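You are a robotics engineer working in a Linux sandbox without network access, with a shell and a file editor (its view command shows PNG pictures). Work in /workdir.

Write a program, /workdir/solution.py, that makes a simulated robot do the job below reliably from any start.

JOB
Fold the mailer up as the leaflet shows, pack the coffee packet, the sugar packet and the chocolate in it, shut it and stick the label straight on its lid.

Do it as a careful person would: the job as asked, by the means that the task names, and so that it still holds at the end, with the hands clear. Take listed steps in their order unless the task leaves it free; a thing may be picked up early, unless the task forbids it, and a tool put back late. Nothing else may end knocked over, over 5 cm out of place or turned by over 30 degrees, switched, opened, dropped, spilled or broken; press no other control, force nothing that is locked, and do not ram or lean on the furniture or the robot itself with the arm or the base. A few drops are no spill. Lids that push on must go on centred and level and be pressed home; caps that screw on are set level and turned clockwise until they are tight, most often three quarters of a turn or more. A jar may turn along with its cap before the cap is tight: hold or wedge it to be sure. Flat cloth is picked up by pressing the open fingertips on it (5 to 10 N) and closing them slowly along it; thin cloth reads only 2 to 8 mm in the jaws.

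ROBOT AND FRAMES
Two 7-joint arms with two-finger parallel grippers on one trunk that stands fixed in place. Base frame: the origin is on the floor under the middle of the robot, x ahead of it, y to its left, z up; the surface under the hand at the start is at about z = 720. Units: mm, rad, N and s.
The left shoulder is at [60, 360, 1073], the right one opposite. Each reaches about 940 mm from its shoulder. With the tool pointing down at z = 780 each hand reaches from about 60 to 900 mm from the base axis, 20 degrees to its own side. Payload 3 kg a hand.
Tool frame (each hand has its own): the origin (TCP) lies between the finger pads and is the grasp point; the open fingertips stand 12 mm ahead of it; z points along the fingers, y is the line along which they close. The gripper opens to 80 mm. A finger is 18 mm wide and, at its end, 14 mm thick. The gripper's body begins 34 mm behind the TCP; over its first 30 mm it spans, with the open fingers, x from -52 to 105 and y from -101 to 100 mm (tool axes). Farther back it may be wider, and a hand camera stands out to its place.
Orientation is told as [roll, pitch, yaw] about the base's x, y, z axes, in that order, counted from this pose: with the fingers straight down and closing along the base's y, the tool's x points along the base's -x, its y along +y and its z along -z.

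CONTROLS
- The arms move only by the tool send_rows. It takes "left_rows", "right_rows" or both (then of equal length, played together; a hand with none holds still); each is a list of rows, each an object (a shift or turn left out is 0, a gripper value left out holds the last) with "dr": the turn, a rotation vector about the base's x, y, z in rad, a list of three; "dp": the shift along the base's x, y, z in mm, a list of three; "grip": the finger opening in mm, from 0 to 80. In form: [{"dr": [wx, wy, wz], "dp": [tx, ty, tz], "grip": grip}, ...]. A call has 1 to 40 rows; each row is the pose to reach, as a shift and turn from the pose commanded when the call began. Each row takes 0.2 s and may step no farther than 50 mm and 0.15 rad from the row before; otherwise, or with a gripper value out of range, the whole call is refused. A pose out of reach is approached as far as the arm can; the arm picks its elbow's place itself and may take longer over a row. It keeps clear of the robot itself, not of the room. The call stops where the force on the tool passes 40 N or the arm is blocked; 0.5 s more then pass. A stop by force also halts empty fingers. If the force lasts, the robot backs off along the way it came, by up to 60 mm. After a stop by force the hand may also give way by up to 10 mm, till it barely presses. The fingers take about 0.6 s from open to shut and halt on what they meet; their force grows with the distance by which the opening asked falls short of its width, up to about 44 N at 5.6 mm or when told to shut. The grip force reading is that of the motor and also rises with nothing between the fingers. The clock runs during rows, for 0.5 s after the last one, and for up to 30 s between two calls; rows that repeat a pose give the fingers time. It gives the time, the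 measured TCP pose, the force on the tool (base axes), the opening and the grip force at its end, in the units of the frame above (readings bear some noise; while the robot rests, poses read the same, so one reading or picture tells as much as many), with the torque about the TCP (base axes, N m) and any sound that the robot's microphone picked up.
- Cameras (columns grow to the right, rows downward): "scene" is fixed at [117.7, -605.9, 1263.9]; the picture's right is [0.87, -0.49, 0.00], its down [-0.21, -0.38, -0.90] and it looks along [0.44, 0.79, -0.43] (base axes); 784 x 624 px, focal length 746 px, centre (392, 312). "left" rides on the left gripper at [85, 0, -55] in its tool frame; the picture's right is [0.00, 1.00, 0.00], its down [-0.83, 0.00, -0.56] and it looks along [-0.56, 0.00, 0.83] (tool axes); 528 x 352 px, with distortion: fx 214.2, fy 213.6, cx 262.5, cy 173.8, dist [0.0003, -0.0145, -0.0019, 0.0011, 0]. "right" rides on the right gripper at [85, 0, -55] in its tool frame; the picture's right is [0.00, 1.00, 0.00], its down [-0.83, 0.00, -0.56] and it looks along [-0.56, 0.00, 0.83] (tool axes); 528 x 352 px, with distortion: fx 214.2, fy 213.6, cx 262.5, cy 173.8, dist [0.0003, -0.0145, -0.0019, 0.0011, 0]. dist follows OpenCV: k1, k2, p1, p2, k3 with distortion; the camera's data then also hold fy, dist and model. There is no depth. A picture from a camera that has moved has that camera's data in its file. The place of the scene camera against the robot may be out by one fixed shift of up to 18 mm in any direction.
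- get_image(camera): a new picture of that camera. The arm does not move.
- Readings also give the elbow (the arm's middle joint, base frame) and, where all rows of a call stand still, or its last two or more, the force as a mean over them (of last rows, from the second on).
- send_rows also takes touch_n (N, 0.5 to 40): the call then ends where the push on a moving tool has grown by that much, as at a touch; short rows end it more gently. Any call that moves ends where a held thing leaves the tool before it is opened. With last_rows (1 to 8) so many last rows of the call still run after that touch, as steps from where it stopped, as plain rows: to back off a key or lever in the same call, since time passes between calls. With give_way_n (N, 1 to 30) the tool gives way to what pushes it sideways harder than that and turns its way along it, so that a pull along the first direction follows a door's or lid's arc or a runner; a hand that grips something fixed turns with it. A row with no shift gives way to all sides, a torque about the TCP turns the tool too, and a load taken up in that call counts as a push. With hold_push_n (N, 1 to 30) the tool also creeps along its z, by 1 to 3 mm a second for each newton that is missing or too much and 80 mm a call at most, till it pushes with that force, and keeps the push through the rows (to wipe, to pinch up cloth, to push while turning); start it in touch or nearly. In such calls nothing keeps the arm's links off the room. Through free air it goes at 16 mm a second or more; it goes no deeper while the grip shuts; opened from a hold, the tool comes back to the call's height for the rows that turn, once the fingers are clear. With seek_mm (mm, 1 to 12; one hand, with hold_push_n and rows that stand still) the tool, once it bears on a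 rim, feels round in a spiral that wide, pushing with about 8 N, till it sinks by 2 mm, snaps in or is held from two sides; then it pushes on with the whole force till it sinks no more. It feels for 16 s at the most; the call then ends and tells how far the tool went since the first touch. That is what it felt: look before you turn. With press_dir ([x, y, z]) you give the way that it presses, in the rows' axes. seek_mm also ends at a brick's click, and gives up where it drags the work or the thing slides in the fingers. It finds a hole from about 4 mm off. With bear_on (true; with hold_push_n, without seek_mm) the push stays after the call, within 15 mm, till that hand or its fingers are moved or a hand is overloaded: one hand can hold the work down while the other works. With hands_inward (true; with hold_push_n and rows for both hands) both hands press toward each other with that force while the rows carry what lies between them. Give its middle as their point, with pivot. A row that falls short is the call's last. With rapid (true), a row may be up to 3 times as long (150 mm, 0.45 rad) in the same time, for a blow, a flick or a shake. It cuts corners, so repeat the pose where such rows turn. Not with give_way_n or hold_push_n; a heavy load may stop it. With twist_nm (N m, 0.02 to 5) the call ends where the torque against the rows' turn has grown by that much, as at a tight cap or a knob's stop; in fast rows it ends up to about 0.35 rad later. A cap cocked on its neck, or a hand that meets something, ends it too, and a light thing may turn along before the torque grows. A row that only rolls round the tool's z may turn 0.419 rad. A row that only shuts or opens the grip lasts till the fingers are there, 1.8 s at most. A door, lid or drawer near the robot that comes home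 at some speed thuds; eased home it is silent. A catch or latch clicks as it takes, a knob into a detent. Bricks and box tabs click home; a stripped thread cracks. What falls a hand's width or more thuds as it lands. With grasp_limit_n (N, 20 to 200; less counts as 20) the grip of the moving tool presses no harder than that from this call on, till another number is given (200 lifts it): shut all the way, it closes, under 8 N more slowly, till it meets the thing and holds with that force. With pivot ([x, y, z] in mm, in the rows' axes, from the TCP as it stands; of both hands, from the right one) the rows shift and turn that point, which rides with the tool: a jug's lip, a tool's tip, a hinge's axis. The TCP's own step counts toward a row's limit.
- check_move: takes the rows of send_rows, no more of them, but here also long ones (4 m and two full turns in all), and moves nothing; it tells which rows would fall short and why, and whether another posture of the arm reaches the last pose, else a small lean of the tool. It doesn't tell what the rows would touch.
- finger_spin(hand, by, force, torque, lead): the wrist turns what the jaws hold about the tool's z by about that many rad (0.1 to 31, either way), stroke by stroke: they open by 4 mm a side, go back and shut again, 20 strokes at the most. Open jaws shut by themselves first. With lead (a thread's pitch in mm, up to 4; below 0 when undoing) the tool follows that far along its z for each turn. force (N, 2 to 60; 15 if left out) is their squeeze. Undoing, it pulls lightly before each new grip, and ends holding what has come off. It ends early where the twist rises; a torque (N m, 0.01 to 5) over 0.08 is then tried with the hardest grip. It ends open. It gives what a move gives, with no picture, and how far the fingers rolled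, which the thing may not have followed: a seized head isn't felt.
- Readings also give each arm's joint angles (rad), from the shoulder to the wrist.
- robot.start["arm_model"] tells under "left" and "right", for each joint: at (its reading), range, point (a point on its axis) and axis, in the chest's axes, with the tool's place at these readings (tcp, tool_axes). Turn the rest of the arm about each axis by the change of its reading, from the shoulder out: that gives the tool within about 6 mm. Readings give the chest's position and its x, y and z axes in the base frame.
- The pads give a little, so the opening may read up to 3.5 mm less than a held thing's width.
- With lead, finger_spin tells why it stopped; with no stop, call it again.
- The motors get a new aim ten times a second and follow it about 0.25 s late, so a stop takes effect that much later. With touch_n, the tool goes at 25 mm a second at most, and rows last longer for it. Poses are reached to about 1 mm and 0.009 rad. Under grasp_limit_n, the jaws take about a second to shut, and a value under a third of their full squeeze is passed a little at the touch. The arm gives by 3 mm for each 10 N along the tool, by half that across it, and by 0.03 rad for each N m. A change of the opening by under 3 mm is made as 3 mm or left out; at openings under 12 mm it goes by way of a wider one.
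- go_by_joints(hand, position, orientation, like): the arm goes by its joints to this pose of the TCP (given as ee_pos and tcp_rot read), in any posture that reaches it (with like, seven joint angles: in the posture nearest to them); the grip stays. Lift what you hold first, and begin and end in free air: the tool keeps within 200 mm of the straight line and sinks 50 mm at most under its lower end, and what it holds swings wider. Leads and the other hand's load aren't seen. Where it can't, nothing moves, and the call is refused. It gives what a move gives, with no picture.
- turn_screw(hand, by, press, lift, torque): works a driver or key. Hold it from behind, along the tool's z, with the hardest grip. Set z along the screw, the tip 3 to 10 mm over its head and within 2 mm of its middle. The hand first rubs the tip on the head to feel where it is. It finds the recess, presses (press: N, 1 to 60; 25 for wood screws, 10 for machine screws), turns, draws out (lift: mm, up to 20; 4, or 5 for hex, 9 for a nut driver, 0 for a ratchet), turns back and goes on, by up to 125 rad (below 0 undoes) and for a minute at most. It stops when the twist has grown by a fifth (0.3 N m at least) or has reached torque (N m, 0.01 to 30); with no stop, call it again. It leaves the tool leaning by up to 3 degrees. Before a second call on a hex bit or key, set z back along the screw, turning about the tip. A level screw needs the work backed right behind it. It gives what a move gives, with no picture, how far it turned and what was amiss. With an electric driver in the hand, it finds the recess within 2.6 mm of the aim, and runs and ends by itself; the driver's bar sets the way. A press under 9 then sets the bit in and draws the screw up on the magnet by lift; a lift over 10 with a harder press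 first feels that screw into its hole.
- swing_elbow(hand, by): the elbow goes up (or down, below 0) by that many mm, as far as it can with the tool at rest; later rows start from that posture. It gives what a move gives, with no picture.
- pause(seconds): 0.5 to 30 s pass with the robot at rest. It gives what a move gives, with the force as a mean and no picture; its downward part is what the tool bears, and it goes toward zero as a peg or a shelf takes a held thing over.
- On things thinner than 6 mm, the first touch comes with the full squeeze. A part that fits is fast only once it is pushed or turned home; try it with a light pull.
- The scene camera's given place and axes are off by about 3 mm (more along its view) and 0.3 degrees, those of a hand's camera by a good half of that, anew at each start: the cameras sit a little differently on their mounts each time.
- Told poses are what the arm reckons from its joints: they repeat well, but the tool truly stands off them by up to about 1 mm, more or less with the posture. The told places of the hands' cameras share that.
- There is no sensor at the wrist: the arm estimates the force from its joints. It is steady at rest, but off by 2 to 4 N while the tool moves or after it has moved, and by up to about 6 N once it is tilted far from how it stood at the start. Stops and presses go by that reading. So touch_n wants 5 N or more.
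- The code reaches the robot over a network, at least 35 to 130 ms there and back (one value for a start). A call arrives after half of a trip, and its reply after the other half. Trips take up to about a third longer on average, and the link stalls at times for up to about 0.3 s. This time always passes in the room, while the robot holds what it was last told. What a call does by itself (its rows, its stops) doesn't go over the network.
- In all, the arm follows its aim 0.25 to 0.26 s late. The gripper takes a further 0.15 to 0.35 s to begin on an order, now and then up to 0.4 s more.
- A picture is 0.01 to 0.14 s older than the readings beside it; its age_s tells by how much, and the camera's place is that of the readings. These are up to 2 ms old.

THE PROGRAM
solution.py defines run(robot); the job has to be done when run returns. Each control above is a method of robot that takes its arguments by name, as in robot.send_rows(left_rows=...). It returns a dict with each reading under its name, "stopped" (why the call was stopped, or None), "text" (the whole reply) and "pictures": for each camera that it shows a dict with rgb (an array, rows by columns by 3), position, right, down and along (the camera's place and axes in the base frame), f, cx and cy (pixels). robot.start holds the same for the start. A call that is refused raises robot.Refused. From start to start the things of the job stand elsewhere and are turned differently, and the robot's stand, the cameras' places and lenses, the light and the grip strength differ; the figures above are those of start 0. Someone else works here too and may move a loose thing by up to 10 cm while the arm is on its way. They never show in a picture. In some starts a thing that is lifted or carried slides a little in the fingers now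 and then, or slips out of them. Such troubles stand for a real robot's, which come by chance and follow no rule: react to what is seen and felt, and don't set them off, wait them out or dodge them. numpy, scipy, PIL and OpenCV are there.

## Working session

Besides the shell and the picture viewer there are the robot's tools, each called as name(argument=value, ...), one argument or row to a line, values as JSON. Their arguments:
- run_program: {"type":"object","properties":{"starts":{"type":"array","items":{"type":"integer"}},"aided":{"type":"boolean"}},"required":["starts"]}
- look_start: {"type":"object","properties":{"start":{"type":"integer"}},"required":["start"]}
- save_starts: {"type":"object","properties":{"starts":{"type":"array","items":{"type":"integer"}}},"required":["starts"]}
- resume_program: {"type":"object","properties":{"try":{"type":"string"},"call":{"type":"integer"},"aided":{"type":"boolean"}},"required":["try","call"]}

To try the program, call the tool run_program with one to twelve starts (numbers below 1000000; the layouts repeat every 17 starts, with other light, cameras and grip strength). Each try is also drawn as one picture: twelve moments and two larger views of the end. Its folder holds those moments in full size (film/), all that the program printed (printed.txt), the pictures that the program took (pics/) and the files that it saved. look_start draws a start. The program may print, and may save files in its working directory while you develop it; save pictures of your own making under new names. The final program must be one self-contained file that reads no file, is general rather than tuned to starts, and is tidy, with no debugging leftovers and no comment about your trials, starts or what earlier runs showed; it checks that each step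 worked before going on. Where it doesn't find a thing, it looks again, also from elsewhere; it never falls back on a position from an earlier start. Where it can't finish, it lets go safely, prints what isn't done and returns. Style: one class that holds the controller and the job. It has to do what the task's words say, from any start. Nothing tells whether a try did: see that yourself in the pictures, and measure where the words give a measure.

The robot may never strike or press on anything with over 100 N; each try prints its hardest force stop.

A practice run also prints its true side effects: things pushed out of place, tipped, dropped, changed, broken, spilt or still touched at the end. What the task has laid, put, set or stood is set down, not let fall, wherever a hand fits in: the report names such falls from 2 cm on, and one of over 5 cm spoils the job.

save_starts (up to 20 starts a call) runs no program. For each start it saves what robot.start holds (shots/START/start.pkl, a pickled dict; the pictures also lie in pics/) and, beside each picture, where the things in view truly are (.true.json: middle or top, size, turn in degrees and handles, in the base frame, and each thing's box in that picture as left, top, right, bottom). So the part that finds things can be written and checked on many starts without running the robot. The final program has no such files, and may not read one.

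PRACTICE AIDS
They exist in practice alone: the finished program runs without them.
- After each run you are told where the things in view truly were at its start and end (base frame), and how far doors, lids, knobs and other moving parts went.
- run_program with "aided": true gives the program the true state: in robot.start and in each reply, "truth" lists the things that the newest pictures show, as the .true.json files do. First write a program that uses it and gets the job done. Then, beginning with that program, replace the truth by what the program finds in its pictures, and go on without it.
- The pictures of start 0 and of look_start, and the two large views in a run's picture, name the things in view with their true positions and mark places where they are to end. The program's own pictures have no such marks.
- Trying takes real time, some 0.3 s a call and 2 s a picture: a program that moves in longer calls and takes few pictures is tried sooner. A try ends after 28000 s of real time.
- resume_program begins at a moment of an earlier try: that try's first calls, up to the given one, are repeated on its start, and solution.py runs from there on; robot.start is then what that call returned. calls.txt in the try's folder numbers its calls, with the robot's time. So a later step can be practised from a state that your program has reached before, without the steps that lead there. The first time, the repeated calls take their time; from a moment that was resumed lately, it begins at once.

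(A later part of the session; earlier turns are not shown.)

```bash
cd /workdir/fin; wc -l *.py; cat a_geo.py; cat c_ctl.py
```

```text
  327 a_geo.py
  264 b_see.py
   94 c_ctl.py
  879 d_job.py
   59 fake.py
   17 mk.py
  135 z_dev.py
 1775 total
"""Fold a roll-end mailer, pack three packets in it, shut it and label its lid.

Units are mm, N and degrees. The mailer frame lies on the table under the middle of the
mailer's base, with X to its right and Y toward its lid. A tool pose is (position, axes,
opening). Poses at the mailer are written for its right side; the left hand mirrors them.
"""
import re
from contextlib import suppress

import cv2
import numpy as np
from scipy.optimize import minimize
from scipy.spatial.transform import Rotation

TABLE = 720.0
HANDS = ('left', 'right')
OTHER = {'left': 'right', 'right': 'left'}
SIDE = {'left': -1, 'right': 1}
X, Y, Z = np.eye(3)
DOWN = np.diag([-1.0, 1.0, -1.0])
ROOM = 20  # wanted between the work and other things
TIP = 12.2  # from the TCP to the fingertips
FINGER_CORNER = np.array([9, -14, TIP])  # a corner of the shut fingers, in tool axes
WRIST = 207  # from the TCP back to the wrist
SHOULDERS = {'left': (60, 360, 1073), 'right': (60, -360, 1073)}
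CRAMPED = 310  # a wrist comes no nearer to its shoulder
HAND_PARTS = (((-32, 32), (-102, 102), (-100, -34)),  # body
              ((-55, -32), (-20, 20), (-82, -46)),  # plug
              ((75, 116), (-17, 17), (-82, -48)),  # camera
              ((-44, 44), (-44, 44), (-160, -100)),  # flange
              ((-54, 54), (-54, 54), (-265, -160)))  # wrist


# ---------------------------------------------------------------- geometry

def unit(vector):
    return np.asarray(vector, float) / np.linalg.norm(vector)


def sin(degrees):
    return np.sin(np.radians(degrees))


def cos(degrees):
    return np.cos(np.radians(degrees))


def turn(rotation_vector):
    return Rotation.from_rotvec(np.radians(rotation_vector)).as_matrix()


def wrapped(degrees, period=360):
    return (degrees + period / 2) % period - period / 2


def blend(table, key):
    """Interpolate the other columns of a table at a value of its first."""
    keys, *columns = np.array(table, float).T
    return [np.interp(key, keys, column) for column in columns]


def on_table(place):
    """Axes and origin of the frame that lies at (x, y, yaw) on the table."""
    return turn(place[2] * Z), np.array([place[0], place[1], TABLE])


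def placed(points, frame):
    return np.asarray(points, float) @ frame[0].T + frame[1]


def along_outline(polygon, spacing):
    """Points spread along a counter-clockwise polygon, and the outward normals at them."""
    points, normals = [], []
    for a, b in zip(polygon, np.roll(polygon, -1, 0)):
        count = max(1, round(np.linalg.norm(b - a) / spacing))
        points += [(*a + (b - a) * (k + 0.5) / count, 0) for k in range(count)]
        normals += [np.cross(unit([*b - a, 0]), Z)] * count
    return np.array(points), np.array(normals)


def box_points(spans, spacing=25):
    axes = [np.linspace(low, high, int((high - low) / spacing) + 2) for low, high in spans]
    return np.stack(np.meshgrid(*axes), -1).reshape(-1, len(spans))


def hand_boxes(opening):
    finger = (opening / 2, opening / 2 + 14)
    return HAND_PARTS + tuple(((-9, 9), span, (-34, TIP)) for span in (finger, (-finger[1], -finger[0])))


def hand_points(pose, spacing=25):
    points = np.vstack([box_points(box, spacing) for box in hand_boxes(pose[2])])
    return points @ pose[1].T + pose[0]


# ---------------------------------------------------------------- the mailer

def blank_panels():
    """name -> (parent, point on the crease, direction away from the crease, flat outline)."""
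    middle = [('base', None, (0, 69), (0, -1), [(108.3, -69), (108.3, 69)]),
              ('front', 'base', (0, -69), (0, -1), [(6, -133), (10, -141.5), (105, -141.5), (105, -69)]),
              ('back', 'base', (0, 69), (0, 1), [(105, 69), (105, 142)]),
              ('lid', 'back', (0, 142), (0, 1), [(96.7, 142), (96.7, 276.6)]),
              ('tuck', 'lid', (0, 276.6), (0, 1), [(91.5, 276.6), (91.5, 328), (78, 342)])]
    sides = [('front ear', 'front', [(105, -139), (145, -137), (169, -124), (169, -72), (105, -72)]),
             ('back ear', 'back', [(105, 72), (169, 72), (169, 124), (145, 137), (105, 139)]),
             ('wing', 'lid', [(96.7, 145), (120, 152), (140, 171), (159, 200), (159, 246), (96.7, 269)]),
             ('outer wall', 'base', [(108.3, -69), (181.2, -69), (181.2, 69), (108.3, 69)]),
             ('wall top', 'outer wall', [(181.2, -65.5), (188.1, -65.5), (188.1, 65.5), (181.2, 65.5)]),
             ('inner wall', 'wall top', [(188.1, -65.5), (259, -63), (259, 63), (188.1, 65.5)])]
    panels = {name: (parent, (*crease, 0), (*away, 0), np.array(half + [(-x, y) for x, y in half[::-1]]))
              for name, parent, crease, away, half in middle}
    for hand, side in SIDE.items():
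        for name, parent, outline in sides:
            panels[f'{hand} {name}'] = (parent if parent in panels else f'{hand} {parent}',
                                        (side * outline[0][0], 0, 0), (side, 0, 0),
                                        np.array(outline)[::side] * (side, 1))
    return panels


PANELS = blank_panels()


def panel_frames(shape):
    """name -> frame that takes a panel from the flat blank into the mailer frame.

    A shape gives the angles of the creases; that of the base is its tilt about the back crease,
    and 'lift' is how far that crease is off the table."""
    frames = {None: (np.eye(3), (1.5 + shape.get('lift', 0)) * Z)}
    for name, (parent, crease, away, _) in PANELS.items():
        fold = turn(np.cross(away, Z) * shape.get(name, 0))
        frames[name] = frames[parent][0] @ fold, placed(crease - fold @ crease, frames[parent])
    del frames[None]
    return frames


def spot(shape, panel, point):
    return placed(point, panel_frames(shape)[panel])


def outline_points(shape, spacing=20):
    return np.vstack([placed(along_outline(PANELS[name][3], spacing)[0], frame)
                      for name, frame in panel_frames(shape).items()])


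# ---------------------------------------------------------------- tool poses

def pointing(fingers, camera):
    """Tool axes with the fingers along one direction and the camera toward another."""
    z = unit(fingers)
    x = unit(camera - z * np.dot(camera, z))
    return np.c_[x, np.cross(z, x), z]


def leaning(right=0, back=0, camera=0):
    """Tool axes with the wrist leaning toward X and Y, and the camera at an angle from X."""
    return turn((-back, right, 0)) @ turn(camera * Z) @ pointing(-Z, X)


def upright(x, y, z, camera=0, opening=80):
    return np.array([x, y, z], float), leaning(camera=camera), opening


def shifted(pose, *offset):
    return pose[0] + offset, pose[1], pose[2]


def backed(pose, distance):
    return shifted(pose, *-distance * pose[1][:, 2])


def opened(pose, opening):
    return pose[0], pose[1], opening


def mirrored(pose, hand):
    side = SIDE[hand]
    return pose[0] * (side, 1, 1), pose[1] * [[side], [1], [1]] * (1, side, 1), pose[2]


def sweep(pose_at, start, end, step=9):
    return [pose_at(value) for value in np.linspace(start, end, int(abs(end - start) / step) + 2)]


def touching(shape, panel, point, axes, opening=0):
    """The pose whose leading fingertip corner lies on the outer face of a panel."""
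    frame = panel_frames(shape)[panel]
    reach = opening / 2 + 14
    corners = np.array([(x, y, TIP) for x in (-9, 9) for y in (-reach, reach)]) @ axes.T
    lead = corners @ frame[0][:, 2]
    weights = np.exp((lead - lead.max()) / 2)
    return placed((*point, -1.5), frame) - weights @ corners / weights.sum(), axes, opening


def under_wing(back, contact=None):
    """Shut fingers under the wing, lifting lid and back wall to an angle; `contact` is their point on the wing."""
    pitch, skew, lag, x, y, lid = blend([(22, 9, 10, 20, 121, 222, 8), (40, 2, 8, 24, 121, 222, 11), (50, -2, 8, 22, 121, 222, 10),
                                         (65, -20, 10, 14, 113, 222, 7), (80, -32, 4, 3, 107, 211, 5),
                                         (140, -35, 0, 0, 107, 181, 8)], back)
    x, y = (x, y) if contact is None else contact
    frames = panel_frames({'back': back, 'lid': lid, 'right wing': 0.6 * (x - 94)})
    axes = frames['lid'][0] @ turn(skew * Z) @ pointing((-cos(pitch), 0, -sin(pitch)), Z) @ turn(lag * Z)
    return placed((x, y, -1.5), frames['right wing']) - axes @ FINGER_CORNER, axes, 0


def behind_back_wall(back):
    return touching({'back': back}, 'back', (20, 124), leaning(0, 18, 90), 60)


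def before_lid(angle):
    """Shut fingers on the lid's inner face, pushing it over backward."""
    return upright(20, 69 + 250 * cos(angle) - 15.5 * sin(angle), 13.5 + 250 * sin(angle) + 2 * cos(angle), 0, 0)


def on_front_wall(tilt=0, wall=90, lift=0, opening=0):
    """Jaws on the top of the front wall."""
    frame = panel_frames({'base': tilt, 'front': wall, 'lift': lift})['front']
    return placed((75, -123, 0), frame), turn((90 - wall - tilt) * X) @ leaning(10), opening


def on_side_wall(opening=0):
    return np.array([104.7, -42, 60]), leaning(0, -18, -90), opening


def on_wing(back, wing, opening=5):
    frame = panel_frames({'back': back, 'right wing': wing})['right wing']
    return placed((140, 230, 0), frame), frame[0] @ pointing((-sin(28), -cos(28), 0), X), opening


def behind_back_ear(ear, back):
    *lean, height, wall = blend([(-22, 35, -8, -10, 49, back), (30, 27, -9, -40, 48, 88), (90, 20, -14, -85, 50, 82),
                                 (125, 20.7, -16.7, -104, 48.7, 70), (142, 21, -18, -113, 48, 70)], ear)
    return touching({'back': wall, 'right back ear': ear}, 'right back ear', (157, 69 + height), leaning(*lean))


def behind_front_ear(ear):
    *lean, height = blend([(-14, 5, 0, -85, 43), (70, 3, 0, -95, 46), (145, 10, 0, -100, 48)], ear)
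    return touching({'front': 90, 'right front ear': ear}, 'right front ear', (155, -69 - height), leaning(*lean))


def behind_wing(wing):
    *lean, height = blend([(-66, 14, 14, 20, 88), (-20, 18, 12, 0, 85), (40, 20, -6, -40, 85),
                           (90, 12, -16, -85, 85), (155, 0, -24, -90, 85)], wing)
    return touching({'back': 89, 'right wing': wing}, 'right wing', (148.7, 142 + height), leaning(*lean))


def from_side(x, z, pitch, opening, across, y=-25):
    """Fingers pointing inward and down, with the tip's point `across` outward of their middle on (x, z)."""
    axes = pointing((-cos(pitch), 0, -sin(pitch)), -Y)
    return np.array([x, y, z]) - TIP * axes[:, 2] - across * np.array([sin(pitch), 0, -cos(pitch)]), axes, opening


def under_flap(angle):
    """Shut fingers under the side flap, lifting it to an angle."""
    radius, depth, pitch = blend([(20, 134, 15, 58), (40, 130, 6, 50), (50, 128, 1.5, 50), (90, 122, 1.5, 50)], angle)
    return from_side(108.3 + radius * cos(angle) + depth * sin(angle),
                     1.5 + radius * sin(angle) - depth * cos(angle), pitch, 0, -14, -30)


def beside_flap(lift):
    """Shut fingers under the end of the flat side flap while the base is tilted back."""
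    return from_side(248, 31 + lift, 58, 0, -14, -30)


def over_side_wall(angle):
    """One finger rolls the inner wall over the top while the other opens to stay outside."""
    opening = np.interp(angle, (10, 55), (0, 54))
    return from_side(105 - 42 * sin(angle) + 4 * cos(angle), 76 + 42 * cos(angle) + 3 * sin(angle),
                     50, opening, -opening / 2)


def astride_side_wall(x, z, pitch, gap, opening=None):
    """Jaws `gap` apart astride the rolled wall, the outer fingertip on (x, z)."""
    return opened(from_side(x, z, pitch, gap, gap / 2), gap if opening is None else opening)


def behind_tuck(back):
    """Shut fingers behind the top of the upright lid."""
    return upright(*spot({'back': back}, 'tuck', (50, 342, 0)) + (0, 9, -4), -90, 0)


def on_tuck(tuck, lid, opening=0):
    frame = panel_frames({'back': 90, 'lid': lid, 'tuck': tuck})['tuck']
    return placed((56, 320.6, 0), frame) + Z, frame[0] @ pointing(-Y, X), opening


def astride_tuck(lid, tuck, radius, slant, slack=0):
    """Jaws astride the tuck's crease: one fingertip on the tuck, the other on the lid."""
    contact = radius * np.array([0, cos(tuck), sin(tuck)]) + 1.5 * np.array([0, sin(tuck), -cos(tuck)])
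    fingers, across = -np.array([0, cos(slant), sin(slant)]), np.array([0, sin(slant), -cos(slant)])
    opening = (contact[2] + 1.5) / cos(slant) + slack
    frame = panel_frames({'back': 90, 'lid': lid})['lid']
    position = contact + across * opening / 2 - TIP * fingers + 276.6 * Y
    return placed(position, frame), frame[0] @ pointing(fingers, X), opening


def on_lid(lid, lean=0, opening=80):
    """The rear finger presses on the lid."""
    axes = leaning(0, -lean)
    point = spot({'back': 90, 'lid': lid}, 'lid', (0, 246, -1.5))
    return point - axes @ (0, -opening / 2, TIP), axes, opening


def at_label(ahead, up, pitch=52, opening=0):
    """Jaws that point down at a label's near end, in a frame on the label's middle."""
    return np.array([0.0, ahead, up]), pointing((0, cos(pitch), -sin(pitch)), X), opening


def holding_label(angle, radius=98, up=0, pitch=40):
    """Jaws on the label's near end, which they swing down about its far end on the lid."""
    tips = at_label(-radius * cos(angle), radius * sin(angle), pitch)
    return shifted(backed(tips, TIP), LABEL_OFFSET, 61, LID + 2 + up)


VIEW = np.array([215.0, -10, 290]), leaning(18), 80
ROCKING = upright(0, -138, 15, -90)  # fingertips on the rim of the flat front wall
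ON_BASE = np.array([0, -20, 12.0]), leaning(0, -19, -90), 80  # fingertips pressed on the base, clear of the rising lid
BESIDE_BOX = upright(310, -20, 140, -90)
SURVEY = {'left': (np.array([500.0, 370, 1020]), DOWN, 80), 'right': (np.array([480.0, -320, 1020]), DOWN, 80)}
BOARD, FEEDER, LID = 8, 75, 74  # their heights
BOX = (220, 142, LID)
PINCH = 8.5  # how far down a packet's sides the fingertips reach
PACKETS = {'coffee packet': (56, -15), 'sugar packet': (-58, 15), 'chocolate': (-2, 0)}  # X in the box, lean of the hand
SIZES = {'coffee packet': (110, 52, 20), 'sugar packet': (90, 48, 18), 'chocolate': (100, 45, 17), 'label': (76, 114, 0)}
LABEL_OFFSET = 19  # to the right of the lid's middle, as the leaflet shows
UPRIGHT = {'base': 0, 'lift': 0, 'front': 90}  # the mailer as a hand holds it by its front wall
EAR_ANGLE = 72  # an ear that stands in this far fits under the side wall


# ---------------------------------------------------------------- arm motion

def lean_and_yaw(axes, hand):
    """Split tool axes into a lean from upright and a yaw within the reach of that wrist."""
    pivot = np.cross(-Z, axes[:, 2])
    size = np.linalg.norm(pivot)
    lean = pivot / max(size, 1e-9) * np.degrees(np.arctan2(size, -axes[2, 2]))
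    level = turn(-lean) @ axes @ DOWN
    middle = 85 if hand == 'right' else -55
    return np.array([*lean, middle + wrapped(np.degrees(np.arctan2(level[1, 0], level[0, 0])) - middle)])


def rows_between(hand, start, end, step):
    """Poses from one base-frame pose to the next, each within a row's reach of the last."""
    first, last = lean_and_yaw(start[1], hand), lean_and_yaw(end[1], hand)
    count = max(1, int(np.ceil(np.linalg.norm(end[0] - start[0]) / step)))
    while True:
        shares = np.linspace(0, 1, count + 1)[:, None]
        angles = np.radians(first + (last - first) * shares)
        turns = Rotation.from_rotvec(angles[:, :3]) * Rotation.from_rotvec(angles[:, 3:] * Z)
        if (turns[1:] * turns[:-1].inv()).magnitude().max() <= 0.147:
            positions = start[0] + (end[0] - start[0]) * shares
            return [(p, axes, end[2]) for p, axes in zip(positions, turns.as_matrix() @ DOWN)][1:]
        count += 1


def arm_chain(model, joints):
    """Tool position and axes, and each joint's point and axis, from the chest."""
    axes, origin, points, directions = np.eye(3), np.zeros(3), [], []
    for point, axis, angle in zip(model['point'], model['axis'], joints - np.array(model['at'])):
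        points.append(axes @ point + origin)
        directions.append(axes @ unit(axis))
        step = Rotation.from_rotvec(directions[-1] * angle).as_matrix()
        axes, origin = step @ axes, step @ (origin - points[-1]) + points[-1]
    return axes @ model['tcp'] + origin, axes @ np.transpose(model['tool_axes']), np.array(points), np.array(directions)


def posture(model, hand, position, axes, now, elbow_out=110):
    """Joint angles for a tool pose (from the chest) with the elbow up and a little outward."""
    low, high = np.transpose(model['range'])
    found = []
    for wrist in (-2.5, -0.8, 1.0):
        joints = np.array([0.2, 0.1, 0.2, 2.4, 0, 0.8, wrist])
        for _ in range(60):
            tcp, tool, points, directions = arm_chain(model, joints)
            outward = -SIDE[hand] * unit(np.cross(Z, position - 200 * axes[:, 2] - points[0]))
            error = np.r_[(position - tcp) / 300, Rotation.from_matrix(axes @ tool.T).as_rotvec(),
                          (elbow_out - (points[3] - points[0]) @ outward) / 300]
            jacobian = np.r_[np.cross(directions, tcp - points).T / 300, directions.T,
                             [np.cross(directions, points[3] - points) @ outward / 300 * (np.arange(7) < 3)]]
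            step = jacobian.T @ np.linalg.solve(jacobian @ jacobian.T + 1e-3 * np.eye(7), error)
            joints = np.clip(joints + step * min(1, 0.3 / (np.abs(step).max() + 1e-9)), low + 0.05, high - 0.05)
        strain = 0.3 * abs(joints[4]) + max(0, -joints[5]) + 0.05 * abs(joints[6] + 0.8)
        found.append((20 * np.linalg.norm(error) + strain, joints.tolist()))
    joints = np.array(min(found)[1])
    twin = np.r_[wrapped(joints[0] + np.pi, 2 * np.pi), -joints[1], wrapped(joints[2] + np.pi, 2 * np.pi), joints[3:]]
    return min(joints, twin, key=lambda q: np.abs(q - now).sum() + 6 * np.maximum(np.abs(q[[0, 2]]) - 1.6, 0).sum())


def blocks_in_the_way(things, table_end):
    """name -> (place, size) of the blocks that stand for what is on and beside the table."""
    label, yaw = things['label'][0], wrapped(things['label'][1] + 90, 180) - 90
    row = unit((things['chocolate'][0] - things['coffee packet'][0]) * (1, 1, 0))
    board = np.mean([things[name][0] for name in PACKETS], 0) + 7 * row
    bearing = np.degrees(np.arctan2(row[1], row[0]))
    return {'counter': ((600, table_end - 500, 0), (1200, 1000, 90)),
            'feeder': ((*(label + turn(yaw * Z) @ (14 * Y))[:2], yaw), (120, 145, FEEDER + 1)),
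            'board': ((*board[:2], bearing), (270, 150, BOARD)),
            'rim of the board': ((*(board + 132 * row)[:2], bearing), (10, 150, 30)),
            **{name: ((*things[name][0][:2], things[name][1]), np.add(SIZES[name], (6, 6, BOARD))) for name in PACKETS}}


def distances(points, place, size):
    """How far base-frame points are from a block that stands on the table; negative inside it."""
    axes, origin = on_table(place)
    beyond = np.abs((points - origin) @ axes) - np.multiply(size, (0.5, 0.5, 1))
    return np.linalg.norm(np.maximum(beyond, 0), axis=1) + np.minimum(beyond.max(1), 0)


def footprint(shape, **poses):
    """What a mailer of this shape and the hands in these poses take up near the table, and where the wrists are."""
    poses = [(hand, mirrored(pose, hand)) for hand in poses for pose in poses[hand]]
    points = np.vstack([outline_points(shape)] + [hand_points(pose, 35) for _, pose in poses])
    return points[points[:, 2] < 110], [(hand, backed(pose, WRIST)[0]) for hand, pose in poses]


def clearance(work, place, obstacles):
    """The least room that a footprint has at a place: to blocks on the table, and to the shoulders."""
    points, wrists = work
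    frame = on_table(place)
    gaps = [np.linalg.norm(placed(wrist, frame) - SHOULDERS[hand]) - CRAMPED for hand, wrist in wrists]
    return min(gaps + [distances(placed(points, frame), *block).min() for block in obstacles.values()])
```

```bash
cd /workdir/fin; sed -n 1,430p d_job.py
```

```text
class MailerJob:
    """The robot's controller and the steps of the job. A step that goes wrong raises RuntimeError."""

    def __init__(self, robot):
        self.robot = robot
        self.state = robot.start
        self.arms = robot.start.get('arm_model')
        self.aim = {hand: self.pose(hand) for hand in HANDS}
        self.mounting = {hand: np.zeros(6) for hand in HANDS}
        self.loaded = set()  # hands that grip or press the mailer
        self.holder = None  # the hand that keeps it still while the other works
        self.carrier = None  # the hand that carries a packet
        self.place = np.array([450.0, 0, -90])  # the mailer's x, y and yaw
        self.shape = dict.fromkeys([*PANELS, 'lift'], 0)  # the angles of its creases
        self.clicks = 0  # how many have been heard
        self.edge = None  # x of the table's front edge
        self.obstacles = {}

    # ------------------------------------------------------------ controller

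    def pose(self, hand):
        axes = Rotation.from_euler('xyz', self.state[f'{hand}_tcp_rot']).as_matrix() @ DOWN
        return np.array(self.state[f'{hand}_ee_pos'], float), axes, self.width(hand)

    def width(self, hand):
        return self.state[f'{hand}_gripper_width']

    def support(self, hand):
        return self.state[f'{hand}_contact_force'][2]

    def in_base(self, hand, pose, place=None):
        frame = on_table(self.place if place is None else place)
        position, axes, opening = mirrored(pose, hand)
        return placed(position, frame), frame[0] @ axes, opening

    def row(self, hand, pose):
        position, axes, _ = self.aim[hand]
        row = {'dp': (pose[0] - position).tolist(), 'dr': Rotation.from_matrix(pose[1] @ axes.T).as_rotvec().tolist()}
        return row if pose[2] is None else {**row, 'grip': float(np.clip(pose[2], 0, 80))}

    def send(self, paths, resumes=2, **options):
        """Play lists of base-frame poses, one a row. A loaded hand keeps its aim, and so its push."""
        paths = {**{hand: [opened(self.aim[hand], None)] for hand in self.loaded}, **paths}
        count = max(map(len, paths.values()))
        paths = {hand: path + path[-1:] * (count - len(path)) for hand, path in paths.items()}
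        still = {hand for hand in paths if np.array_equal(paths[hand][-1][0], self.aim[hand][0])}
        for first in range(0, count, 40):
            part = {hand: path[first:first + 40] for hand, path in paths.items()}
            rows = {f'{hand}_rows': [self.row(hand, pose) for pose in part[hand]] for hand in part}
            self.state = self.robot.send_rows(**rows, **options)
            self.aim.update({hand: part[hand][-1] for hand in part})
            self.clicks += self.state['text'].count('click')
            stopped, short = self.state['stopped'], 'out of reach' in self.state['text']
            if stopped or short:
                break
        for hand in paths:
            if hand not in self.loaded or stopped:
                self.aim[hand] = self.pose(hand)
        if stopped and 'as much as' not in stopped:
            where = re.search(r'row (\d+) \((\w+) hand', stopped)
            harmless = set(HANDS) - {self.holder, self.carrier} if 'left the tool' in stopped else self.loaded & still
            if not (resumes and where and where[2] in harmless):
                raise RuntimeError(stopped)
            done = min(count, first + int(where[1])) - 1
            self.send({hand: self.rows_through(hand, paths[hand][done:], 45) for hand in paths}, resumes - 1, **options)
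        elif short and max(np.linalg.norm(self.pose(hand)[0] - paths[hand][-1][0]) for hand in paths) > 15:
            raise RuntimeError('a pose is out of reach')

    def rows_through(self, hand, poses, step):
        rows = [self.aim[hand]]
        for pose in poses:
            rows += rows_between(hand, rows[-1], pose, step)
        return rows[1:]

    def travel(self, hand, *poses, step=45, **options):
        """Go through poses of the base frame, by at most `step` mm a row."""
        self.send({hand: self.rows_through(hand, poses, step)}, **options)

    def travel_both(self, **poses):
        self.send({hand: self.rows_through(hand, poses[hand], 45) for hand in poses})

    def move(self, hand, *poses, **options):
        """Go through poses of the mailer frame."""
        self.travel(hand, *[self.in_base(hand, pose) for pose in poses], **options)

    def outlook(self, hand):
        """Where a free hand waits, with its camera on the mailer."""
        return self.in_base(hand, VIEW, (max(self.place[0], 430), self.place[1], -90))

    def withdraw(self, hand, *poses):
        """Go through poses of the mailer frame and on to the outlook."""
        self.travel(hand, *[self.in_base(hand, pose) for pose in poses], self.outlook(hand))

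    def grip(self, hand, opening, **options):
        self.travel(hand, *[opened(self.aim[hand], opening)] * 3, **options)

    def seize(self, hand, name, thinnest, thickest, force=200):
        """Shut the jaws and make sure that the thing is between them."""
        self.grip(hand, 0, grasp_limit_n=force)
        if not thinnest <= self.width(hand) <= thickest:
            raise RuntimeError(f'the jaws missed the {name}')

    def wait(self, seconds):
        self.send({hand: [opened(self.aim[hand], None)] * int(5 * seconds) for hand in HANDS})

    def tidy_arm(self, hand):
        """Bring the arm into a posture with room in every joint, the tool staying where it is."""
        position, axes, _ = self.aim[hand]
        now = np.array(self.state[f'{hand}_joint angles'])
        change = posture(self.arms[hand], hand, position - self.state['chest position'], axes, now) - now
        orientation = Rotation.from_matrix(axes @ DOWN).as_euler('xyz')
        for share in np.linspace(0, 1, int(np.abs(change).max() / 0.6 + 0.6) + 1)[1:]:
            try:
                self.state = self.robot.go_by_joints(hand=hand, position=position.tolist(), orientation=orientation.tolist(),
                                                     like=(now + share * change).tolist())
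            except self.robot.Refused:
                break
            self.aim[hand] = self.pose(hand)

    def approach(self, hand, far, near, pose):
        """Reach a pose by way of two others, the last stretch slowly."""
        self.move(hand, far)
        self.tidy_arm(hand)
        self.move(hand, near)
        self.move(hand, pose, step=15)

    def bear(self, hand, force):
        """Push a hand down until it presses that much harder, and leave it loaded."""
        wanted = self.support(hand) + force
        self.loaded.add(hand)
        for _ in range(7):
            missing = wanted - self.support(hand)
            if missing < 3:
                break
            self.travel(hand, opened(shifted(self.aim[hand], 0, 0, -min(5, missing / 3)), None), step=2)

    def press(self, hand, x, y, axes, opening=80, force=10):
        """Hold the flat card down with the fingertips."""
        pose = np.array([x, y, 10.0]), axes, opening
        self.move(hand, shifted(pose, 0, 0, 80))
        self.tidy_arm(hand)
        self.move(hand, shifted(pose, 0, 0, 16))
        self.move(hand, pose, step=2, touch_n=8)
        self.bear(hand, force)

    def release(self, hand, *way):
        """Open a loaded hand, lift it and go on through poses of the mailer frame to the outlook."""
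        self.grip(hand, max(50, self.width(hand)))
        self.travel(hand, opened(shifted(self.aim[hand], 0, 0, 65), None))
        self.loaded.discard(hand)
        self.holder = None if self.holder == hand else self.holder
        self.aim[hand] = self.pose(hand)
        self.withdraw(hand, *way)

    def back_off(self, hand):
        """Set down what the hand carries, let go and leave for the outlook."""
        self.loaded.discard(hand)
        self.aim[hand] = self.pose(hand)
        if self.carrier == hand and self.state[f'{hand}_gripper_force'] > 8:
            drop = self.aim[hand][0][2] - TABLE - 20
            self.travel(hand, opened(shifted(self.aim[hand], 0, 0, -drop), None), step=5, touch_n=8)
        self.carrier = None if self.carrier == hand else self.carrier
        self.holder = None if self.holder == hand else self.holder
        if self.aim[hand][0][2] < TABLE + 280:
            self.grip(hand, min(80, self.width(hand) + 25))
            with suppress(RuntimeError):
                self.travel(hand, opened(backed(self.aim[hand], 50), None), step=15)
            (x, y, z), axes, _ = self.aim[hand]
            level = turn(lean_and_yaw(axes, hand)[3] * Z) @ DOWN
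            with suppress(RuntimeError):
                self.travel(hand, (np.array([max(x, 330), y, max(z, TABLE + 300)]), level, None), step=15)
        self.tidy_arm(hand)
        self.withdraw(hand)

    def attempt(self, step, check, *arguments, tries=3):
        """Do a step until its check passes."""
        for tries_left in reversed(range(tries)):
            try:
                step(*arguments)
                trouble = 'it did not stay as it should'
            except RuntimeError as error:
                trouble = str(error)
                for hand in sorted(HANDS, key=lambda hand: hand == self.holder):
                    if hand != self.holder or self.width(hand) < 0.8:
                        self.back_off(hand)
            if check(*arguments):
                return
            if not tries_left:
                raise RuntimeError(trouble)

    # ------------------------------------------------------------ looking

    def picture(self, hand):
        return remounted(prepared(self.robot.get_image(camera=hand)['pictures'][hand]), self.mounting[hand])

    def match(self, guesses, hands):
        """Fit the mailer to pictures from where the hands are.

        A guess gives (expected angle, spread) for creases that may have moved; the best one wins."""
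        pictures = [self.picture(hand) for hand in hands]
        ranges = [(10, 2)] if self.holder else [(35, 6)] if self.loaded else [(35, 6), (150, 44)]
        fits = []
        for limits in ranges:
            fits += [fit_mailer(pictures, self.place, self.shape, guess, *limits) for guess in guesses]
            _, share, place, shape = max(fits, key=lambda fit: fit[0])
            if share > 0.7:
                break
        if share < 0.45:
            return None
        self.place, self.shape = place, shape
        if len(hands) == 1 and shape['front'] > 45:  # from one side, a standing box looks a little too near
            self.place[1] += 2 * SIDE[hands[0]]
        return pictures

    def look(self, *guesses, hands=None):
        """Find the mailer from the outlooks, or else from near them."""
        hands = hands or [hand for hand in HANDS if hand not in self.loaded]
        for offset in (None, (-30, 0, 40), (50, 0, 20)):
            for hand in hands:
                if offset:
                    self.travel(hand, shifted(self.outlook(hand), *offset))
                self.tidy_arm(hand)
            pictures = self.match(guesses, hands)
            if pictures:
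                return pictures
        raise RuntimeError('the mailer is not to be seen')

    def near(self, spread, *names):
        """A guess that these creases are much as they were."""
        return {name: (self.shape[name], spread) for name in names}

    def find(self, name):
        """Middle of the top and yaw of a packet or the label, looked for from where the hand is and then from elsewhere."""
        hand, level, clarity = ('right', FEEDER, 0.45) if name == 'label' else ('left', BOARD, 0.3)
        for offset in (None, (0, 0, 30), (-100, 0, 30), (-50, 150 * SIDE[hand], 30), (120, 0, 30)):
            if offset:
                self.travel(hand, shifted(self.aim[hand], 0, 0, max(0, TABLE + 300 - self.aim[hand][0][2])),
                            shifted(SURVEY[hand], *offset))
            picture = self.picture(hand)
            fit = fit_block(picture, name, SIZES[name], level)
            if name in PACKETS and self.obstacles and distances([(*fit[1][:2], TABLE)], *self.obstacles['board'])[0] > 0:
                fit = fit_block(picture, name, SIZES[name], 0)
            if fit[0] > clarity:
                return fit[1:]
        raise RuntimeError(f'the {name} is not to be seen')

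    def home_in(self, hand, name, hover):
        """Follow a thing until it is where the hand hovers; `hover` gives that pose for its middle and yaw."""
        self.travel(hand, SURVEY[hand])
        middle, yaw = self.find(name)
        for _ in range(4):
            self.travel(hand, hover(middle, yaw))
            self.tidy_arm(hand)
            last, (middle, yaw) = middle, self.find(name)
            if np.linalg.norm(middle - last) < 15:
                return middle, yaw
        raise RuntimeError(f'the {name} does not keep still')

    def survey(self):
        """Find the mailer, the cameras' true mounting, the table's edge and what stands in the way."""
        self.travel_both(**{hand: [SURVEY[hand]] for hand in HANDS})
        views = [(hand, self.picture(hand)) for hand in HANDS]
        self.place = search_places([picture for _, picture in views], self.place, self.shape, 150, 50)
        things = {name: self.find(name) for name in SIZES}
        self.obstacles = blocks_in_the_way(things, right_end(views[1][1], things['label'][0][1] - 110))
        self.travel_both(**{hand: [self.outlook(hand)] for hand in HANDS})
        pictures = self.look({})
        self.edge = front_edge(pictures)
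        self.mounting = mounting_errors(views + list(zip(HANDS, pictures)), self.place)
        self.look({})

    # ------------------------------------------------------------ moving and holding the mailer

    def best_place(self, work, places, home):
        """The place that leaves a footprint room, as near to a home place as may be."""
        places = np.array(places, float)
        costs = np.abs(places - home) @ (0.1, 0.04, 0.5)
        best, best_score = None, -np.inf
        for k in np.argsort(costs):
            if ROOM - costs[k] < best_score:
                break
            score = min(ROOM, clearance(work, places[k], self.obstacles)) - costs[k]
            if score > best_score:
                best, best_score = places[k], score
        return best

    def station(self, work):
        """A place for the mailer that is handy for both arms and leaves a footprint room."""
        places = [(x, y, yaw) for x in np.arange(max(380, self.edge + 90), 521, 10) for y in range(-160, 161, 10)
                  for yaw in range(-105, -74, 5)]
        return self.best_place(work, places, (470, self.place[1] / 2, -90))

    def room_for(self, hand, *poses):
        """The footprint of a hand in these poses while the other holds the front wall."""
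        holding = [on_front_wall(), shifted(on_front_wall(), 10, 0, 60)]
        return footprint({**self.shape, **UPRIGHT}, **{hand: poses, OTHER[hand]: holding})

    def ear_room(self, hand):
        back = sweep(lambda ear: behind_back_ear(ear, 85), -24, 100, 25)
        front = sweep(behind_front_ear, -16, 40, 25)
        return self.room_for(hand, *back, backed(back[0], 60), *front, backed(front[0], 65))

    def flap_room(self, hand):
        return self.room_for(hand, shifted(beside_flap(0), 24, 0, 3), *sweep(under_flap, 24, 50),
                             shifted(under_flap(35), 60, 0, 25), astride_side_wall(110, 36, 96, 28))

    def lane(self, work, xs, ahead):
        """A square place for the mailer, at one of these x and best so far ahead, that leaves a footprint room."""
        return self.best_place(work, [(x, y, -90) for x in xs for y in range(-130, 131, 10)], (ahead, self.place[1], -90))

    def drag(self, goal):
        """Slide the flat blank to a place under the fingertips of both hands."""
        for _ in range(9):
            if np.all(np.abs(goal - self.place) < (5, 15, 3)):
                return
            for hand in HANDS:
                self.press(hand, 160, 30, leaning(camera=-90), opening=0, force=0)
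            for hand in HANDS:
                self.bear(hand, 9)
            way = 1.05 * (goal - self.place)
            length = np.linalg.norm(way[:2]) + 2.8 * abs(way[2])
            places = self.place + np.linspace(0, min(1, 200 / length), int(min(200, length) / 6) + 2)[1:, None] * way
            axes, origin = on_table(self.place)
            poses = {hand: ((self.aim[hand][0] - origin) @ axes, axes.T @ self.aim[hand][1], None) for hand in HANDS}
            with suppress(RuntimeError):  # a stroke that is stopped short is made up for by the next
                self.send({hand: [self.in_base(hand, mirrored(poses[hand], hand), place) for place in places] for hand in HANDS})
                self.place = places[-1]
            self.loaded.clear()
            self.travel_both(**{hand: [shifted(self.aim[hand], 0, 0, 60), self.outlook(hand)] for hand in HANDS})
            self.look(self.near(8, 'back'))
        raise RuntimeError('the blank does not follow the hands')

    def tow(self, goal):
        """Move the blank to a place by the left wing of its raised lid."""
        for _ in range(4):
            if np.all(np.abs(goal - self.place) < (25, 15, 4)):
                return
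            pose = on_wing(self.shape['back'], self.shape['left wing'], 60)
            self.approach('left', shifted(backed(pose, 60), 40, 0, 20), backed(pose, 60), pose)
            self.seize('left', 'wing', 0.8, 7)
            self.travel('left', *[self.in_base('left', opened(pose, 0), place) for place in np.linspace(self.place, goal, 11)[1:]])
            self.place = goal.copy()
            self.grip('left', 40)
            clear = backed(opened(pose, 40), 60)
            self.withdraw('left', clear, shifted(clear, 100, 0, 40))
            self.look(self.near(8, 'back', 'left wing'))
        raise RuntimeError('the blank does not follow the hand')

    def take_front_wall(self, hand, station):
        """Grip the front wall as it stands, raise it and bring the base down under it at a station."""
        tilt, wall, lift, start = self.shape['base'], self.shape['front'], self.shape['lift'], self.place
        slope = max(tilt + wall, 72)
        pose = on_front_wall(tilt, wall, lift)[0], on_front_wall(0, slope)[1], 70
        self.approach(hand, shifted(pose, 0, 0, 70), shifted(pose, 0, 0, 60), pose)
        self.seize(hand, 'front wall', 0.8, 7)

        def lowering(share):
            pose = on_front_wall(tilt * share, 90 + (slope - tilt - 90) * share, np.interp(share, (0, 0.3, 1), (5, 2, lift)))
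            return self.in_base(hand, pose, start + (station - start) * np.interp(share, (0.1, 0.8), (1, 0)))
        self.travel(hand, *map(lowering, np.linspace(1, 0, 25)))
        self.place = station
        self.shape.update(UPRIGHT)

    def hold(self, hand, work, station=None):
        """Have a hand hold the mailer down by its front wall, where a footprint has room."""
        if station is None:
            station = self.station(work)
            enough = min(ROOM, clearance(work, station, self.obstacles)) - 5
            if self.holder and clearance(work, self.place, self.obstacles) > enough:
                station = self.place
        if not self.holder:
            self.take_front_wall(hand, station)
        elif self.holder != hand:
            pose = on_front_wall(opening=50)
            self.approach(hand, shifted(pose, 110, 0, 110), shifted(pose, 10, 0, 60), pose)
            self.seize(hand, 'front wall', 0.8, 7)
            self.loaded.add(hand)
            self.release(self.holder, shifted(pose, 150, 0, 130))
        self.holder = hand
        self.loaded.add(hand)
        self.move(hand, on_front_wall(lift=5), step=15)
        self.place = station
        self.move(hand, on_front_wall(lift=5), step=15)
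        self.move(hand, on_front_wall(lift=-8), step=2, touch_n=6)
        self.bear(hand, 13)
        self.withdraw(OTHER[hand])

    def steady(self, hand):
        """Have a hand keep the box still by its side wall."""
        if self.holder == hand:
            return
        pose = on_side_wall(50)
        self.approach(hand, shifted(pose, 110, -20, 130), shifted(pose, 0, -15, 50), pose)
        self.seize(hand, 'side wall', 5, 15, force=20)
        self.loaded.add(hand)
        if self.holder:
            self.let_go_of_side_wall()
        self.holder = hand

    def let_go_of_side_wall(self):
        hand, self.holder = self.holder, None
        self.grip(hand, 50)
        self.loaded.discard(hand)
        self.withdraw(hand, shifted(on_side_wall(50), 0, -15, 50), shifted(on_side_wall(50), 150, -10, 130))

    # ------------------------------------------------------------ front and back walls

    def get_under_wing(self):
        """Rock the blank on the table's edge, so that the lid rises and comes down on the left fingers."""
        work = footprint({}, left=[shifted(under_wing(22), 60, 0, 10), *sweep(under_wing, 22, 60), backed(on_wing(40, 6, 60), 30)],
                         right=[shifted(ROCKING, 0, 0, 55), shifted(ON_BASE, 0, 0, 60)])
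        self.drag(self.lane(work, [self.edge + 91.5], self.edge + 91.5))
        start = shifted(under_wing(22), 0, -10, 0)
        self.move('left', (np.array([260, 200, 200]), pointing((-0.8, 0, -0.6), -Y), 0), shifted(start, 70, 0, 90))
        self.tidy_arm('left')
        self.move('right', shifted(ROCKING, 0, 0, 55), shifted(ROCKING, 0, 0, 11))
        self.move('right', shifted(ROCKING, 0, 0, -0.6 * (129 + self.edge - self.place[0])), step=3)
        self.move('left', shifted(start, 60, 0, 10))
        self.move('left', start, step=15)
        self.move('right', shifted(ROCKING, 0, 0, 15), step=3)
        self.move('right', shifted(ROCKING, 0, 0, 55))
        self.move('right', shifted(ON_BASE, 0, 0, 70))
        self.tidy_arm('right')
        self.move('right', shifted(ON_BASE, 0, 0, 32))
        self.loaded.add('right')
        self.move('right', ON_BASE, step=2.5)
        self.place = self.place - (10, 2, 0)
        if not self.match([{'back': (21, 8), 'lid': (8, 5), 'left wing': (15, 10)}], ['left']) or self.shape['back'] < 13:
```

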